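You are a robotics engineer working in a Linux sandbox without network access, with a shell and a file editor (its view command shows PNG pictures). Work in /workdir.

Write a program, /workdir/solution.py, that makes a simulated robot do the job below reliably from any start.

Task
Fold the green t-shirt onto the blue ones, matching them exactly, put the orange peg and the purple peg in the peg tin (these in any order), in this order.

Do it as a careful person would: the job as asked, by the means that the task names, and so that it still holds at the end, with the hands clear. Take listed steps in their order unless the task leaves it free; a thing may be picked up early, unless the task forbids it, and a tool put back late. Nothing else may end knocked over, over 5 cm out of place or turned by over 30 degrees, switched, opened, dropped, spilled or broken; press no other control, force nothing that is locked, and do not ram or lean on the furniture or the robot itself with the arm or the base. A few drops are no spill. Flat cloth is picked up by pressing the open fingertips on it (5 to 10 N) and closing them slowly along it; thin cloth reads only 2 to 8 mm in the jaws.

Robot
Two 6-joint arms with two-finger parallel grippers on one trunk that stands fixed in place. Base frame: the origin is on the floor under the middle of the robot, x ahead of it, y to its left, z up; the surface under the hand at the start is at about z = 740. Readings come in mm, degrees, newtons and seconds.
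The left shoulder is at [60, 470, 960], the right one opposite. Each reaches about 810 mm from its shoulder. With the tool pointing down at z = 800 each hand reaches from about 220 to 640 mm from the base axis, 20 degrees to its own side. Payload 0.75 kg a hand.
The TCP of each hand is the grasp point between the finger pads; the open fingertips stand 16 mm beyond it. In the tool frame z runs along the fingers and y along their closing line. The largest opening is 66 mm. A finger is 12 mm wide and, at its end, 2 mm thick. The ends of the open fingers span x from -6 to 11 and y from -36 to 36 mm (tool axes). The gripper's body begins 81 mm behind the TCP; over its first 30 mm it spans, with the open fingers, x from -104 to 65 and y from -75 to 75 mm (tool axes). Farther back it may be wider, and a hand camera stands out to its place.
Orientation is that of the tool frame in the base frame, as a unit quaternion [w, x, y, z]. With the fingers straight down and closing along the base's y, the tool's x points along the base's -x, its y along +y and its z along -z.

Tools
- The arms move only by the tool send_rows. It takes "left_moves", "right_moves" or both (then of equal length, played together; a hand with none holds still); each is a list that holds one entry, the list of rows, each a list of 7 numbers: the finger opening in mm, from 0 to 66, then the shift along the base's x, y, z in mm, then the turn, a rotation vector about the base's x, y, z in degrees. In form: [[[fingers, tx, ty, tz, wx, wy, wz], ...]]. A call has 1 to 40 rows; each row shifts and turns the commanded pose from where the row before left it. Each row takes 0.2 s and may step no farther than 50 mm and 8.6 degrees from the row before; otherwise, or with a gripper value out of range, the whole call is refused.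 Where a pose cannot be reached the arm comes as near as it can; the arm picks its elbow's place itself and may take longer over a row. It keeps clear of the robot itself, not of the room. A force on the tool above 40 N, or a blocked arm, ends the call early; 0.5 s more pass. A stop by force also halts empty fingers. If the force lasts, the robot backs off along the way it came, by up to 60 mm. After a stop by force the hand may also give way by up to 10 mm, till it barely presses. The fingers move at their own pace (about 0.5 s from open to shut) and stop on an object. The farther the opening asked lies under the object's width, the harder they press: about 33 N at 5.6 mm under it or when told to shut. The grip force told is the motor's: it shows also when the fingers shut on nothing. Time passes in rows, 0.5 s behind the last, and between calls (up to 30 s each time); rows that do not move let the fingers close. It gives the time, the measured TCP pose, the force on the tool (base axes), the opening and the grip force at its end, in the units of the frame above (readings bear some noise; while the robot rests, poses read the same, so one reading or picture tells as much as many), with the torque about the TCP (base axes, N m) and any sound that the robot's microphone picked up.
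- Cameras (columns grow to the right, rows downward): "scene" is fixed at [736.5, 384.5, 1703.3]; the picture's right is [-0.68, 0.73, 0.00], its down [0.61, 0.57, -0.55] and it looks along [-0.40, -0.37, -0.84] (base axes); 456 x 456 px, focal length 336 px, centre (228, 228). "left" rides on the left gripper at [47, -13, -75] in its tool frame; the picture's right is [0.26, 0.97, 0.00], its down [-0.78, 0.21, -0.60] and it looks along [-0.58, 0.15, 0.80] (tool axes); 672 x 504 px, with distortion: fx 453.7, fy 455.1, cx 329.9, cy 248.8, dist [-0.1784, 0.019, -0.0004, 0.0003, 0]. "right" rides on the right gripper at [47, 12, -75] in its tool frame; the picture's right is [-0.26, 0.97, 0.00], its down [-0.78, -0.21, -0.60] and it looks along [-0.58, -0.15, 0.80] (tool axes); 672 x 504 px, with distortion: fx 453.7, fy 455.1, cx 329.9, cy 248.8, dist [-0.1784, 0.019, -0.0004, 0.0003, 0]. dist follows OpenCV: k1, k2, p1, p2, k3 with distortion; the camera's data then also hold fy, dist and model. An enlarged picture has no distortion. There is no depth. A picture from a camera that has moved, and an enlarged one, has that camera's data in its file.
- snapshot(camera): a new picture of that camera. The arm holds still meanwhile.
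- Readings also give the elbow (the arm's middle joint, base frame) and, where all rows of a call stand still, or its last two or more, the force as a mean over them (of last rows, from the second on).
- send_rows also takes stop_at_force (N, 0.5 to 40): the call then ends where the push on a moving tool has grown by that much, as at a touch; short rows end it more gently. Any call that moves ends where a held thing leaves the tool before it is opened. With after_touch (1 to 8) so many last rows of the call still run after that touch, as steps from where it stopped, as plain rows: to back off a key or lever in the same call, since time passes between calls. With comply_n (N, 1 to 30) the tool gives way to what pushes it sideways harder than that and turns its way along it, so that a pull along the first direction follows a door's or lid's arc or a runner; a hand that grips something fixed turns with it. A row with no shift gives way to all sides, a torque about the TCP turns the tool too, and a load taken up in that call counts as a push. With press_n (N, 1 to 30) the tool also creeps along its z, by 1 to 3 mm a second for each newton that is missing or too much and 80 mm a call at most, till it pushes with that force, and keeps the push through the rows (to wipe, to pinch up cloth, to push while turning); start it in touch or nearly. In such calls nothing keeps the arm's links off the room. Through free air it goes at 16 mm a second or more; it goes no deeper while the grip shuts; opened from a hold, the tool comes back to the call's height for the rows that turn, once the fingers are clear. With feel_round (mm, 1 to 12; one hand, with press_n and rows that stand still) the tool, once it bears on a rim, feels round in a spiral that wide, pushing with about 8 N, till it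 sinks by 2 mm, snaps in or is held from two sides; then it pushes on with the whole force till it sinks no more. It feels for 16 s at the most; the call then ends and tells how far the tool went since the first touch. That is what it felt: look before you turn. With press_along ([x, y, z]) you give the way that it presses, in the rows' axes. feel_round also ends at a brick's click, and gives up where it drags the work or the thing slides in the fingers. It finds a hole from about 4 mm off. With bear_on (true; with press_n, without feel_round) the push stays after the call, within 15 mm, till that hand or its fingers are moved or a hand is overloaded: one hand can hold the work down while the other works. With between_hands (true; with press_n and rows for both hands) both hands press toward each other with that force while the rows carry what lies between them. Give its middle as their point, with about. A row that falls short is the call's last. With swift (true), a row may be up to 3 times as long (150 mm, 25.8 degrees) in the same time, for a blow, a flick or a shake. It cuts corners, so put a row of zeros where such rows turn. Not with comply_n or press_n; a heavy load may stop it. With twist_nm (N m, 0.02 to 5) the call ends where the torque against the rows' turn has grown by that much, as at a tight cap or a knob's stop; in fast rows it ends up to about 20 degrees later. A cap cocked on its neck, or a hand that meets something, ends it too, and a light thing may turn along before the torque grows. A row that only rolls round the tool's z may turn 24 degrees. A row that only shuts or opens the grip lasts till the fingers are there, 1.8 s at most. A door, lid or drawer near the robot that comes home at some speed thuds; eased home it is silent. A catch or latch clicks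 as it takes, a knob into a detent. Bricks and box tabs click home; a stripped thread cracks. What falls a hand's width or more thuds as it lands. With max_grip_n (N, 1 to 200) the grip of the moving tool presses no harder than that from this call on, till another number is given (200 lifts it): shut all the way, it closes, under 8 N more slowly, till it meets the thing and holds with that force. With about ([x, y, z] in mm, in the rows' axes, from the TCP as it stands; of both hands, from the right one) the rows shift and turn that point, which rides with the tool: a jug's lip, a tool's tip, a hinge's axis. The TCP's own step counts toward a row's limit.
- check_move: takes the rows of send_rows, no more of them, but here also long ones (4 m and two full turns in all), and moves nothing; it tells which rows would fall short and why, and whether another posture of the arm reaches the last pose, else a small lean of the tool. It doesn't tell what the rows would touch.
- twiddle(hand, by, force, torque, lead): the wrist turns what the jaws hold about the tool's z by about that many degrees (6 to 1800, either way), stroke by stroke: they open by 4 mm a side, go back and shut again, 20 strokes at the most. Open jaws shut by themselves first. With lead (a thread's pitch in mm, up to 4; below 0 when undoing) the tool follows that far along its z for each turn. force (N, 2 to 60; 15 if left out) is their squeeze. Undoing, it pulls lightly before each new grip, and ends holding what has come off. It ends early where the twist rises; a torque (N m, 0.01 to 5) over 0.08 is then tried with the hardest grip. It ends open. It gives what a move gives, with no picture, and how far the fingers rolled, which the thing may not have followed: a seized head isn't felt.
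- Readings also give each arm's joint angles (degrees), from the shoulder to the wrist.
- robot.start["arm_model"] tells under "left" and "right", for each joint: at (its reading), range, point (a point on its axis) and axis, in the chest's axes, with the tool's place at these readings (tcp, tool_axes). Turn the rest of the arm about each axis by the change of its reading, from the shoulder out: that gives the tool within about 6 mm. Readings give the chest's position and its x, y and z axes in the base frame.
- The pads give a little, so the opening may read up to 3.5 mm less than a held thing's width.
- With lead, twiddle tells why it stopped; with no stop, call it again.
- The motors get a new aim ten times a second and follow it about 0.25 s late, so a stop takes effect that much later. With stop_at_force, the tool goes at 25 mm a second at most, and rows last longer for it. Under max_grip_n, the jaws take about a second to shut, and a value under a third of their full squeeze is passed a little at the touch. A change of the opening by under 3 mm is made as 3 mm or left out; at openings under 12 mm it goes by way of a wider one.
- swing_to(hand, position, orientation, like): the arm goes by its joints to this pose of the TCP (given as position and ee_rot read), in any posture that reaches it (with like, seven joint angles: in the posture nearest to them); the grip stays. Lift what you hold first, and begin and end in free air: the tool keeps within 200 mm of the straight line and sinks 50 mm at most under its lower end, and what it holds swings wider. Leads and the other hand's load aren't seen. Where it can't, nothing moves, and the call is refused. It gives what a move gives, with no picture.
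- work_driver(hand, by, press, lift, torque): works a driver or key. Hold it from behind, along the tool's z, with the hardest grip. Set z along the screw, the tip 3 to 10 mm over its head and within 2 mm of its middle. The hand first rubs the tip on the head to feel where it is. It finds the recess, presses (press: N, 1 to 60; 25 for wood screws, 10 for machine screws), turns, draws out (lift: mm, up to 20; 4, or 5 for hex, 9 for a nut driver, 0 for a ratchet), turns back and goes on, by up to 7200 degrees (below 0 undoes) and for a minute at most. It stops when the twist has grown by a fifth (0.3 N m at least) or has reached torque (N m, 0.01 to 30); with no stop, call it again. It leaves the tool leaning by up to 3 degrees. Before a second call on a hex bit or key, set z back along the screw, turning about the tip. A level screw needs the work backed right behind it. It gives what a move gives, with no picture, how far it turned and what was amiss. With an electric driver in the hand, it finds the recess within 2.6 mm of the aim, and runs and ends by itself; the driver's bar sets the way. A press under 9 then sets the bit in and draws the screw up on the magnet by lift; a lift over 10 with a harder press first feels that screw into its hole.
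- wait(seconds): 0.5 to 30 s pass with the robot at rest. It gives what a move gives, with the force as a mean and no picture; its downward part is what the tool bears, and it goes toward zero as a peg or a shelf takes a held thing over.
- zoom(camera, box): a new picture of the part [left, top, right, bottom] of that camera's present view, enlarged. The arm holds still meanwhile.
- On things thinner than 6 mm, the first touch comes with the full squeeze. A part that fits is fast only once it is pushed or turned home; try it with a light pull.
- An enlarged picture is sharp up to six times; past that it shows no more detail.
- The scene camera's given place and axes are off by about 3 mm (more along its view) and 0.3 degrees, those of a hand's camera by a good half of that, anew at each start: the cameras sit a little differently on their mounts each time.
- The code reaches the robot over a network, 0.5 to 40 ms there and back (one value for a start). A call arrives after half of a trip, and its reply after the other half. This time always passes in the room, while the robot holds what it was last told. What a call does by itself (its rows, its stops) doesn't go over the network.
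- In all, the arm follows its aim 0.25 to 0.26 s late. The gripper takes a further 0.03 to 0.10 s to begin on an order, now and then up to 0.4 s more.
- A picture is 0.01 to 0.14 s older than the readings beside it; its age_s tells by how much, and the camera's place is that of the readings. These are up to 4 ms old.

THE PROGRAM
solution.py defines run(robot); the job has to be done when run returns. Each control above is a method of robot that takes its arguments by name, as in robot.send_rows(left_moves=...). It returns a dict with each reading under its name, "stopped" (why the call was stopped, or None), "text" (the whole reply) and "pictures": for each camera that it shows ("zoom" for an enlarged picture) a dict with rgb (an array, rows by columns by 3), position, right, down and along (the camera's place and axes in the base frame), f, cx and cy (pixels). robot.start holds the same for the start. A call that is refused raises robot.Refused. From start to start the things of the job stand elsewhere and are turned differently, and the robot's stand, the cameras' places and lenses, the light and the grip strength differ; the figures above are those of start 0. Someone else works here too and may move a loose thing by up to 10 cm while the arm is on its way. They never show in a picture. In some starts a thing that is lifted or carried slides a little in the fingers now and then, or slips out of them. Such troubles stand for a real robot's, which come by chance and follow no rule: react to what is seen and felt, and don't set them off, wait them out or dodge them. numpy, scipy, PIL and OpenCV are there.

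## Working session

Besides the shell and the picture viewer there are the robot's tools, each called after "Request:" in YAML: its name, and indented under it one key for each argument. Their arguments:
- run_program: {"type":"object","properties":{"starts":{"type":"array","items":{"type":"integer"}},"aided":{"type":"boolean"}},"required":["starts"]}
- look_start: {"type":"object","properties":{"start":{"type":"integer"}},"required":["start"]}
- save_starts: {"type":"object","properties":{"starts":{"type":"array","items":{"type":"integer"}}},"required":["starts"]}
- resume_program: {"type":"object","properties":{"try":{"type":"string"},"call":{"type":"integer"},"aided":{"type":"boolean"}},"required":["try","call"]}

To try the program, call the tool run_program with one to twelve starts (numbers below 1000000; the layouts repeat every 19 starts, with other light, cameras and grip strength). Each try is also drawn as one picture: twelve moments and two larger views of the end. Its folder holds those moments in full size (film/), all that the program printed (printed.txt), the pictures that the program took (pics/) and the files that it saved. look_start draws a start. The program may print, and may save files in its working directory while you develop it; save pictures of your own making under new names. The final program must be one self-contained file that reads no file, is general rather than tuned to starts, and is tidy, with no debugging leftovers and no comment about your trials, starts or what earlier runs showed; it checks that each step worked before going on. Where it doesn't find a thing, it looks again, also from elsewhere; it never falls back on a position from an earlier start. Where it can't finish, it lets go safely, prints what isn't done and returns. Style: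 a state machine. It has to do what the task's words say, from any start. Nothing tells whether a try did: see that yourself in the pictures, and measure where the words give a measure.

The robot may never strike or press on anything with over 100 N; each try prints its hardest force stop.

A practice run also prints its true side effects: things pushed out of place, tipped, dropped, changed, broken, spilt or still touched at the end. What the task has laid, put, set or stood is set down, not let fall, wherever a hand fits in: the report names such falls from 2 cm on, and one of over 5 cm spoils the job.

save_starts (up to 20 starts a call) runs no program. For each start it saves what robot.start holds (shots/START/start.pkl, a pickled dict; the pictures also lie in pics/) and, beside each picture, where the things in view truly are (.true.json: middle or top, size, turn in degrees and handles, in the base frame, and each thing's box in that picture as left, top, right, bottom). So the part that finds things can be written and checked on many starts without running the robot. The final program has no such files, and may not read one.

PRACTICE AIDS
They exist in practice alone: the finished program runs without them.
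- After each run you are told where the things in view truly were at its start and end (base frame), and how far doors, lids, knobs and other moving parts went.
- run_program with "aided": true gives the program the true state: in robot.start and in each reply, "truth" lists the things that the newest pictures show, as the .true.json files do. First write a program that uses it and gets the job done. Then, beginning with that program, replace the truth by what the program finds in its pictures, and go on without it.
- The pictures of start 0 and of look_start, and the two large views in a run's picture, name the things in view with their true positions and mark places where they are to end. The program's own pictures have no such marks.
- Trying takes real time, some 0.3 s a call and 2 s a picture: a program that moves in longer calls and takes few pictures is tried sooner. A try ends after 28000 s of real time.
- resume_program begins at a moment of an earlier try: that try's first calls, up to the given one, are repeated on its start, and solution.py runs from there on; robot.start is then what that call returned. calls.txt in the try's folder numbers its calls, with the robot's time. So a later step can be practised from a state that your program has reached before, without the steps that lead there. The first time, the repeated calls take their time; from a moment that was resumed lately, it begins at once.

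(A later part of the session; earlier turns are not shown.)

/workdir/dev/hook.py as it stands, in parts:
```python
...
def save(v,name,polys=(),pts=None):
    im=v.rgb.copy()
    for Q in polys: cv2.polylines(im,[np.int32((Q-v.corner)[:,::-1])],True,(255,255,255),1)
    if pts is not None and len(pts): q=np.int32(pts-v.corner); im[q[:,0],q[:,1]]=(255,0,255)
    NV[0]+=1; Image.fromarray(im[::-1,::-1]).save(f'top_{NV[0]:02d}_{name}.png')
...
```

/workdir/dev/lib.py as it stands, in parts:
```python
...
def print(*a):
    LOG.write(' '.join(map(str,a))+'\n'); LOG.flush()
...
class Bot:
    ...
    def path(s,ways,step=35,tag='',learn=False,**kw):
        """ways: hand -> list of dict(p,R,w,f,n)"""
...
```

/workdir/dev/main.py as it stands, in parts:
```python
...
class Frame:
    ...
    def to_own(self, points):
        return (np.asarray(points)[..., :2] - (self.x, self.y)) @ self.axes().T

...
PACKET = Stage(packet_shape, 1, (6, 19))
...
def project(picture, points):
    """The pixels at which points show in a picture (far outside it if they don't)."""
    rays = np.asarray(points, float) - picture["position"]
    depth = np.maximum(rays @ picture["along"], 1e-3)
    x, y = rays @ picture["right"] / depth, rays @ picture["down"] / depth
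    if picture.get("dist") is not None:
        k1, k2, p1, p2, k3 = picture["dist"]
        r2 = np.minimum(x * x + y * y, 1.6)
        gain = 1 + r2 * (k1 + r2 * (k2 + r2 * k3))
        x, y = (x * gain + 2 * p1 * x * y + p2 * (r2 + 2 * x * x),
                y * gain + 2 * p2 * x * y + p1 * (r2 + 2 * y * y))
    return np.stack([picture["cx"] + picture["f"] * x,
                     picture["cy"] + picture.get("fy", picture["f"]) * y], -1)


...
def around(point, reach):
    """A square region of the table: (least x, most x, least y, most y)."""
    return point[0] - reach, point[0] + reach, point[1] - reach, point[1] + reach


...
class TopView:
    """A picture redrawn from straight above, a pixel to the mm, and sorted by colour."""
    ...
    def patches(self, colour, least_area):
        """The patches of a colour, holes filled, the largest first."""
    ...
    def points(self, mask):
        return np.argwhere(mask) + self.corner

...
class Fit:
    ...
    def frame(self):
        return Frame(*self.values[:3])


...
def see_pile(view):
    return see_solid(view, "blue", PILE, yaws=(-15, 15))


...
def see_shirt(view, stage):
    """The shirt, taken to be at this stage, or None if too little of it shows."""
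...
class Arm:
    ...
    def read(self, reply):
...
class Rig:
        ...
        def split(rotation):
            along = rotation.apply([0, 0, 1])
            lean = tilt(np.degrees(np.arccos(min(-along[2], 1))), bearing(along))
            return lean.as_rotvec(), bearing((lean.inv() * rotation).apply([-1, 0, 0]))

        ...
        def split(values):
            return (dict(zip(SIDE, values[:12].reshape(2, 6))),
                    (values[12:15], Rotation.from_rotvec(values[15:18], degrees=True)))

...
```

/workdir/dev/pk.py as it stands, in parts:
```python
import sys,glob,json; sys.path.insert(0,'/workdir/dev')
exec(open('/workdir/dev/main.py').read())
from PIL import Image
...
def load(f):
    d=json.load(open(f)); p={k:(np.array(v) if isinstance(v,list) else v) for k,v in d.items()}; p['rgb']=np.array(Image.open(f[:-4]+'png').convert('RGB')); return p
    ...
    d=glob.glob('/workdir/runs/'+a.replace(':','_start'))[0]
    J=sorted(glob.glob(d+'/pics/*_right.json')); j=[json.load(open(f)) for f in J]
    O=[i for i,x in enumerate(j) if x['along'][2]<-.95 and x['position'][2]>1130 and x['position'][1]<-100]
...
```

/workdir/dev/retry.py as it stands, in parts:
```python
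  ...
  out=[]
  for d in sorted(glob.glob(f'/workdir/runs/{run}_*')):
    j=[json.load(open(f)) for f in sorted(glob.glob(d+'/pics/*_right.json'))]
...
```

View /workdir/pics/v.png

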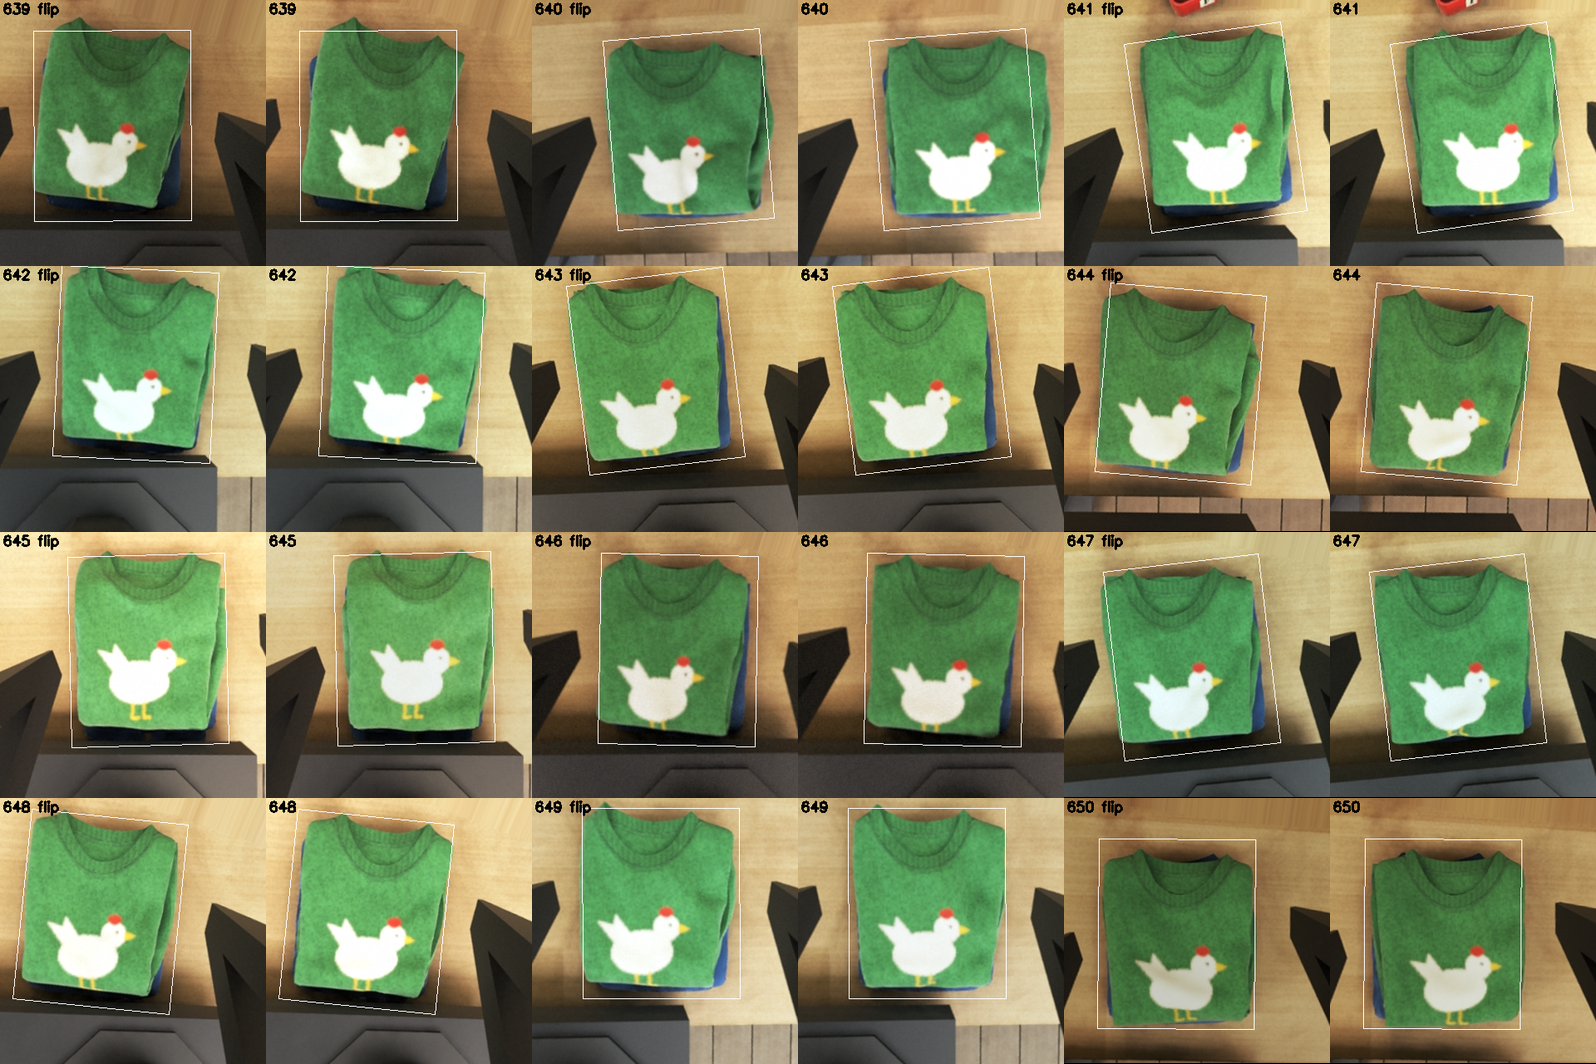

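```bash
cd /workdir; ls runs/053_start640 runs/053_start640/film; python3 - <<'E'
import json,glob
d=json.load(open('/workdir/runs/052_start634/end.json'))
for k,v in d['truth'].items():
    if 'shirt' in k: print(k,v)
E
```

```text
runs/053_start640:
calls.txt
film
film.png
pics
printed.txt
solution.py

runs/053_start640/film:
00_0s.png
01_29s.png
02_48s.png
03_74s.png
04_93s.png
05_120s.png
06_145s.png
07_190s.png
08_230s.png
09_294s.png
10_344s.png
11_417s.png
green t-shirt {'name': 'green t-shirt', 'centre': [298.0, -387.0, 795.0], 'corners': [[203.0, -469.0, 790.0], [402.0, -463.0, 790.0], [392.0, -296.0, 803.0], [197.0, -319.0, 794.0]], 'top_z': 819.0, 'own_corners': [[393.0, -322.0, 787.0], [393.0, -453.0, 788.0], [334.0, -324.0, 802.0], [330.0, -411.0, 791.0]], 'lies_open': 0.25, 'neck': [400.0, -383.0, 789.0]}
folded blue t-shirt {'name': 'folded blue t-shirt', 'centre': [299.0, -388.0, 771.0], 'size': [189.0, 229.0, 21.0], 'yaw': -86.0, 'tilt': 0, 'foot_top_z': [761.0, 782.0]}
```

View /workdir/runs/053_start639/film.png

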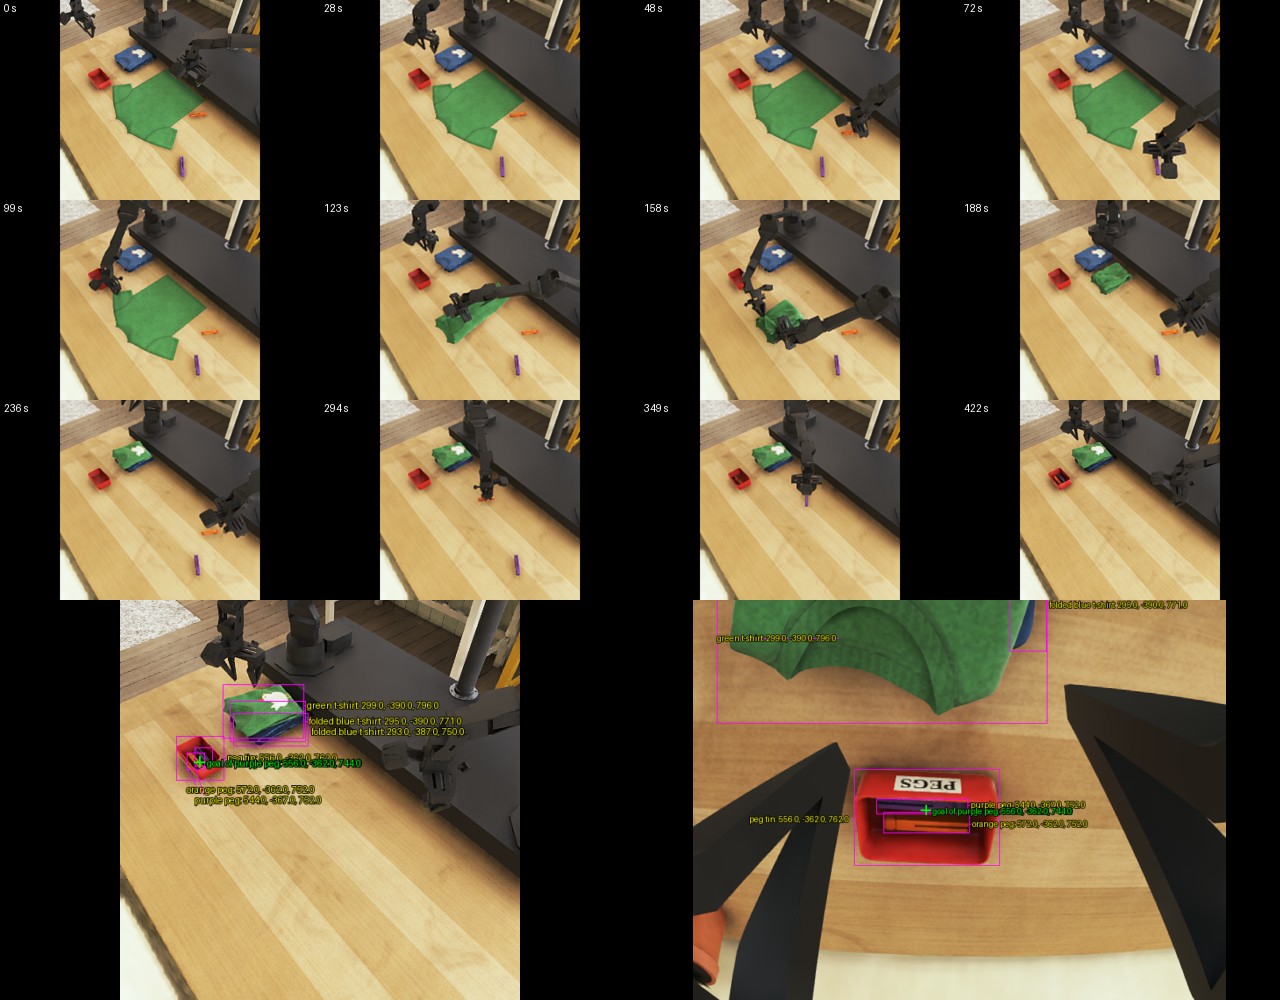

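```bash
cd /workdir; cat > dev/yaw.py <<'E'
import sys,glob,json; sys.path.insert(0,'/workdir/dev')
exec(open('/workdir/dev/main.py').read())
from PIL import Image
def load(f):
    d=json.load(open(f)); p={k:(np.array(v) if isinstance(v,list) else v) for k,v in d.items()}; p['rgb']=np.array(Image.open(f[:-4]+'png').convert('RGB')); return p
def sides(Q):
    """angles of the left, right sides and of the fold"""
    Q=Q-(Q.min(0)+Q.max(0))/2; us=np.arange(-85,70,5); vs=np.arange(-60,61,5)
    L=[Q[np.abs(Q[:,0]-u)<2.5,1].max() for u in us]; R=[Q[np.abs(Q[:,0]-u)<2.5,1].min() for u in us]; F=[Q[np.abs(Q[:,1]-v)<2.5,0].min() for v in vs]
    return np.degrees([np.polyfit(us,L,1)[0],np.polyfit(us,R,1)[0],-np.polyfit(vs,F,1)[0]])
rows=[]
for run in sys.argv[1:]:
  for d in sorted(glob.glob(f'/workdir/runs/{run}_*')):
    J=sorted(glob.glob(d+'/pics/*_right.json')); j=[json.load(open(f)) for f in J]
    O=[i for i,x in enumerate(j) if x['along'][2]<-.95 and x['position'][2]>1130 and x['position'][1]<-100]
    k=[i for i in O if i+1<len(j) and i+1 not in O and i+2 in O and j[i+1]['position'][2]<950][-1]
    pb,pk,pe,pl=[load(J[i]) for i in (k-1,k,k+2,O[-1])]
    pile=see_pile(TopView(pb,around(pb['position'],190),30)); v=TopView(pk,around(pk['position'],190),20); sh=see_shirt(v,PACKET)
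    if pile is None or sh is None: continue
    Q=sh.frame.to_own(v.points(v.patches('green',9000)[0])); a=sides(Q); out=[]
    for p in (pe,pl):
        v=TopView(p,around(p['position'],190),55); out+=list(sides(pile.to_own(v.points(v.patches('green',9000)[0]))))
    r=[int(run),int(d[-3:]),int(d[-3:])%19,pile.x,pile.y,pile.yaw,sh.frame.yaw-pile.yaw,*pile.to_own([sh.frame.x,sh.frame.y]),np.ptp(Q[:,0]),*a,*out]; rows.append(r)
    print(*['%4.0f'%x for x in r])
np.save('/tmp/yaw.npy',rows)
E
python3 dev/yaw.py 050 051 052 053; python3 - <<'E'
import numpy as np
np.set_printoptions(precision=2,suppress=True,linewidth=200)
A=np.load('/tmp/yaw.npy'); names='run st lay px py pyaw dyaw du dv len L R F'.split()
y=A[:,13:16].mean(1); z=A[:,16:19].mean(1)
for r in (50,51,52,53): m=A[:,0]==r; print(r,y[m].mean(),y[m].std(),z[m].mean(),z[m].std(),A[m,13:19].mean(0))
for i,n in enumerate(names): print(n,'%.2f'%np.corrcoef(A[:,i],y)[0,1],'slope %.3f'%np.polyfit(A[:,i],y,1)[0],'sd %.1f'%A[:,i].std())
E
```

```text
  50  608    0  303 -459   -1    6   16  218  221    1   -4   -5    1   -6   -4   -0   -8   -9
  50  609    1  309 -420    6   -6    0  203  214    2   -4    2    2   -5   -3    4   -6   -2
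  50  613    5  299 -497   -8   -7  -39  180  219    2   -4    5    3   -7   -2    4   -6   -0
  50  614    6  363 -554   -1   -1   -5  211  217    2   -2    1    3   -6   -1    2   -7   -4
  50  616    8  302 -439   -4    3    6  198  228    1    0   -0    2   -5   -2    1   -5   -1
  50  617    9  347 -513    1    1   29  212  220    1   -3   -2    2   -6   -4    2   -5   -5
  50  618   10  342 -473    2   -2   14  204  220    1   -2    0   -1   -7   -3   -1   -9   -3
  50  619   11  352 -465   -2   -3  -23  202  214   -2    1   -1   -1   -4   -7   -0   -5  -10
  50  620   12  288 -378    0   -4    9  209  214    1   -3    4   -1   -5   -8   -2   -6   -9
  50  621   13  353 -578    4   -3   48  198  214    0   -1   -0   -0   -8   -8   -0   -6   -3
  50  625   17  353 -491   -5   -3  -14  198  226    1   -2    2    4   -5   -1    4   -3   -1
  50  626   18  306 -497    1    5   27  206  219    0   -3   -5    3   -4   -2    4   -7    1
  51  627    0  306 -463   -1    4   20  220  222    1   -4   -1    4   -7   -5    3   -7   -5
  51  628    1  309 -419    7   -0   18  196  217    0   -2    3    2   -9  -15   -1   -9   -9
  51  629    2  297 -393   -5   -5   -2  204  218    2   -2   -1    0   -8   -2    1  -10   -2
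  51  630    3  329 -557    0   -2  -21  206  221    1   -2   -2    2  -10    0    4  -10    0
  51  631    4  350 -455   -1    2  -10  178  229    1   -2   -1   -1   -7   -4   -2  -11   -3
  51  632    5  302 -493   -9   -0  -38  197  217   -1   -1    2    0   -6   -7    5   -6   -2
  51  633    6  359 -556   -2    1  -20  224  214   -0    0    1    3   -3   -2    2   -5   -5
  51  634    7  285 -380    5   -3    8  188  212   -0   -2   -3   -1   -5   -4   10  -30   -1
  51  635    8  304 -438   -4   -4   11  213  219    1   -2    0   -0   -4   -8   -4  -13   -6
  51  636    9  351 -515    1   -3   35  216  222    2   -2    0   -5  -11  -11   -5  -15   -6
  51  637   10  347 -473    2   -3   18  202  221    2   -1   -0    4   -4   -5   -1   -6   -4
  51  638   11  352 -463   -2   -5  -13  196  213    2   -2    3    1   -7  -13    1   -6   -6
  52  590    1  308 -421    7   -1   15  198  217    0   -6   -4    4   -8   -1    4  -11   -4
  52  598    9  351 -514    0   -1   31  219  217   -2   -3    2   -2   -9  -17    0   -6   -4
  52  599   10  346 -479    2   -6   19  209  217    1   -3   -0   -1   -8   -8   -2  -10   -7
  52  600   11  351 -462   -2   -3  -17  197  212    2    0   -1    5   -4    1    4   -5    1
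  52  619   11  351 -465   -2   -2  -17  196  222    1   -3    0    4   -6    1    2   -7    3
  52  620   12  288 -377    0   -3    9  205  212    1   -4    1    4   -3   -6    4   -3   -6
  52  621   13  354 -579    5   -2   43  199  214    1   -3   -1   -1  -11   -6   -1  -12  -12
  52  626   18  306 -497    1    8   28  210  221   -1   -4   -5   -0   -6   -6    1   -8   -4
  52  628    1  309 -420    7   -7    6  203  217    2   -3    1    3   -8   -1    3   -8   -4
  52  632    5  304 -493   -9   -3  -36  178  214    2   -3    1    6   -2    8    5   -2    6
  52  633    6  359 -557   -2    1  -21  221  220    2   -2    2    3   -4   -3    2   -6   -4
  52  634    7  285 -380    5    1    8  196  217    0   -3   -5    2   -3   -2    2   -5   -2
  53  639   12  289 -379    0   -5   15  206  217    3   -1   -1   -7  -12  -14   -7  -14  -16
  53  640   13  356 -581    4   -4   40  201  218    1   -0   -0    0   -7   -4    0   -6   -5
  53  641   14  296 -531    8    0   47  194  217    1   -3   -2   -2  -10   -5   -1  -10   -4
  53  642   15  313 -512   -3    1  -13  237  214    1   -0   -0    2   -6   -3    1   -8   -5
  53  643   16  321 -421    7   -3   10  214  215    2   -3   -0    3   -6   -5    3   -8   -7
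  53  644   17  353 -490   -5   -4   -4  207  215    1   -2    1    3   -7   -8    1   -7   -1
  53  645   18  304 -502    1    1   34  211  235   -1   -1   -1    1   -6   -3    2   -5   -2
  53  646    0  304 -462   -1   -5   21  215  214    2   -4    1   -0   -7  -11   -1   -8  -10
  53  647    1  307 -420    7   -2   16  207  217    2   -1    1    2   -6   -2    2   -9   -2
  53  648    2  300 -389   -6   -2  -18  200  221   -1   -0    2    2   -4   -4    2   -6   -1
  53  649    3  327 -556    0   -6   -8  212  220    2   -5    3    0   -8   -3    4   -6   -1
  53  650    4  348 -456   -0    2  -23  170  218    1   -3   -2    5   -0    5    6   -1    4
50 -2.735605106602426 1.4102615323384737 -2.8324405688058967 1.9119231071351956 [ 1.42 -5.69 -3.93  1.46 -6.07 -3.89]
51 -4.051329767827205 2.2267144678418895 -4.541957495421998 2.243235534970714 [  0.76  -6.65  -6.26   1.08 -10.59  -4.12]
52 -2.434774735013502 3.378231198769412 -2.5678949306832695 2.756852644093248 [ 2.18 -5.99 -3.5   2.02 -6.76 -2.97]
53 -3.5557280644010874 3.1348988018135193 -3.549655888744985 3.5021971400227336 [ 0.73 -6.64 -4.76  0.89 -7.39 -4.15]
run -0.03 slope -0.084 sd 1.1
st 0.01 slope 0.002 sd 14.3
lay -0.13 slope -0.068 sd 5.4
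px 0.01 slope 0.001 sd 25.4
py 0.04 slope 0.002 sd 57.8
pyaw -0.25 slope -0.160 sd 4.2
dyaw 0.19 slope 0.157 sd 3.3
du -0.53 slope -0.065 sd 22.4
dv -0.32 slope -0.071 sd 12.4
len 0.04 slope 0.027 sd 4.6
L 0.10 slope 0.243 sd 1.1
R -0.01 slope -0.018 sd 1.5
F -0.13 slope -0.151 sd 2.3
```

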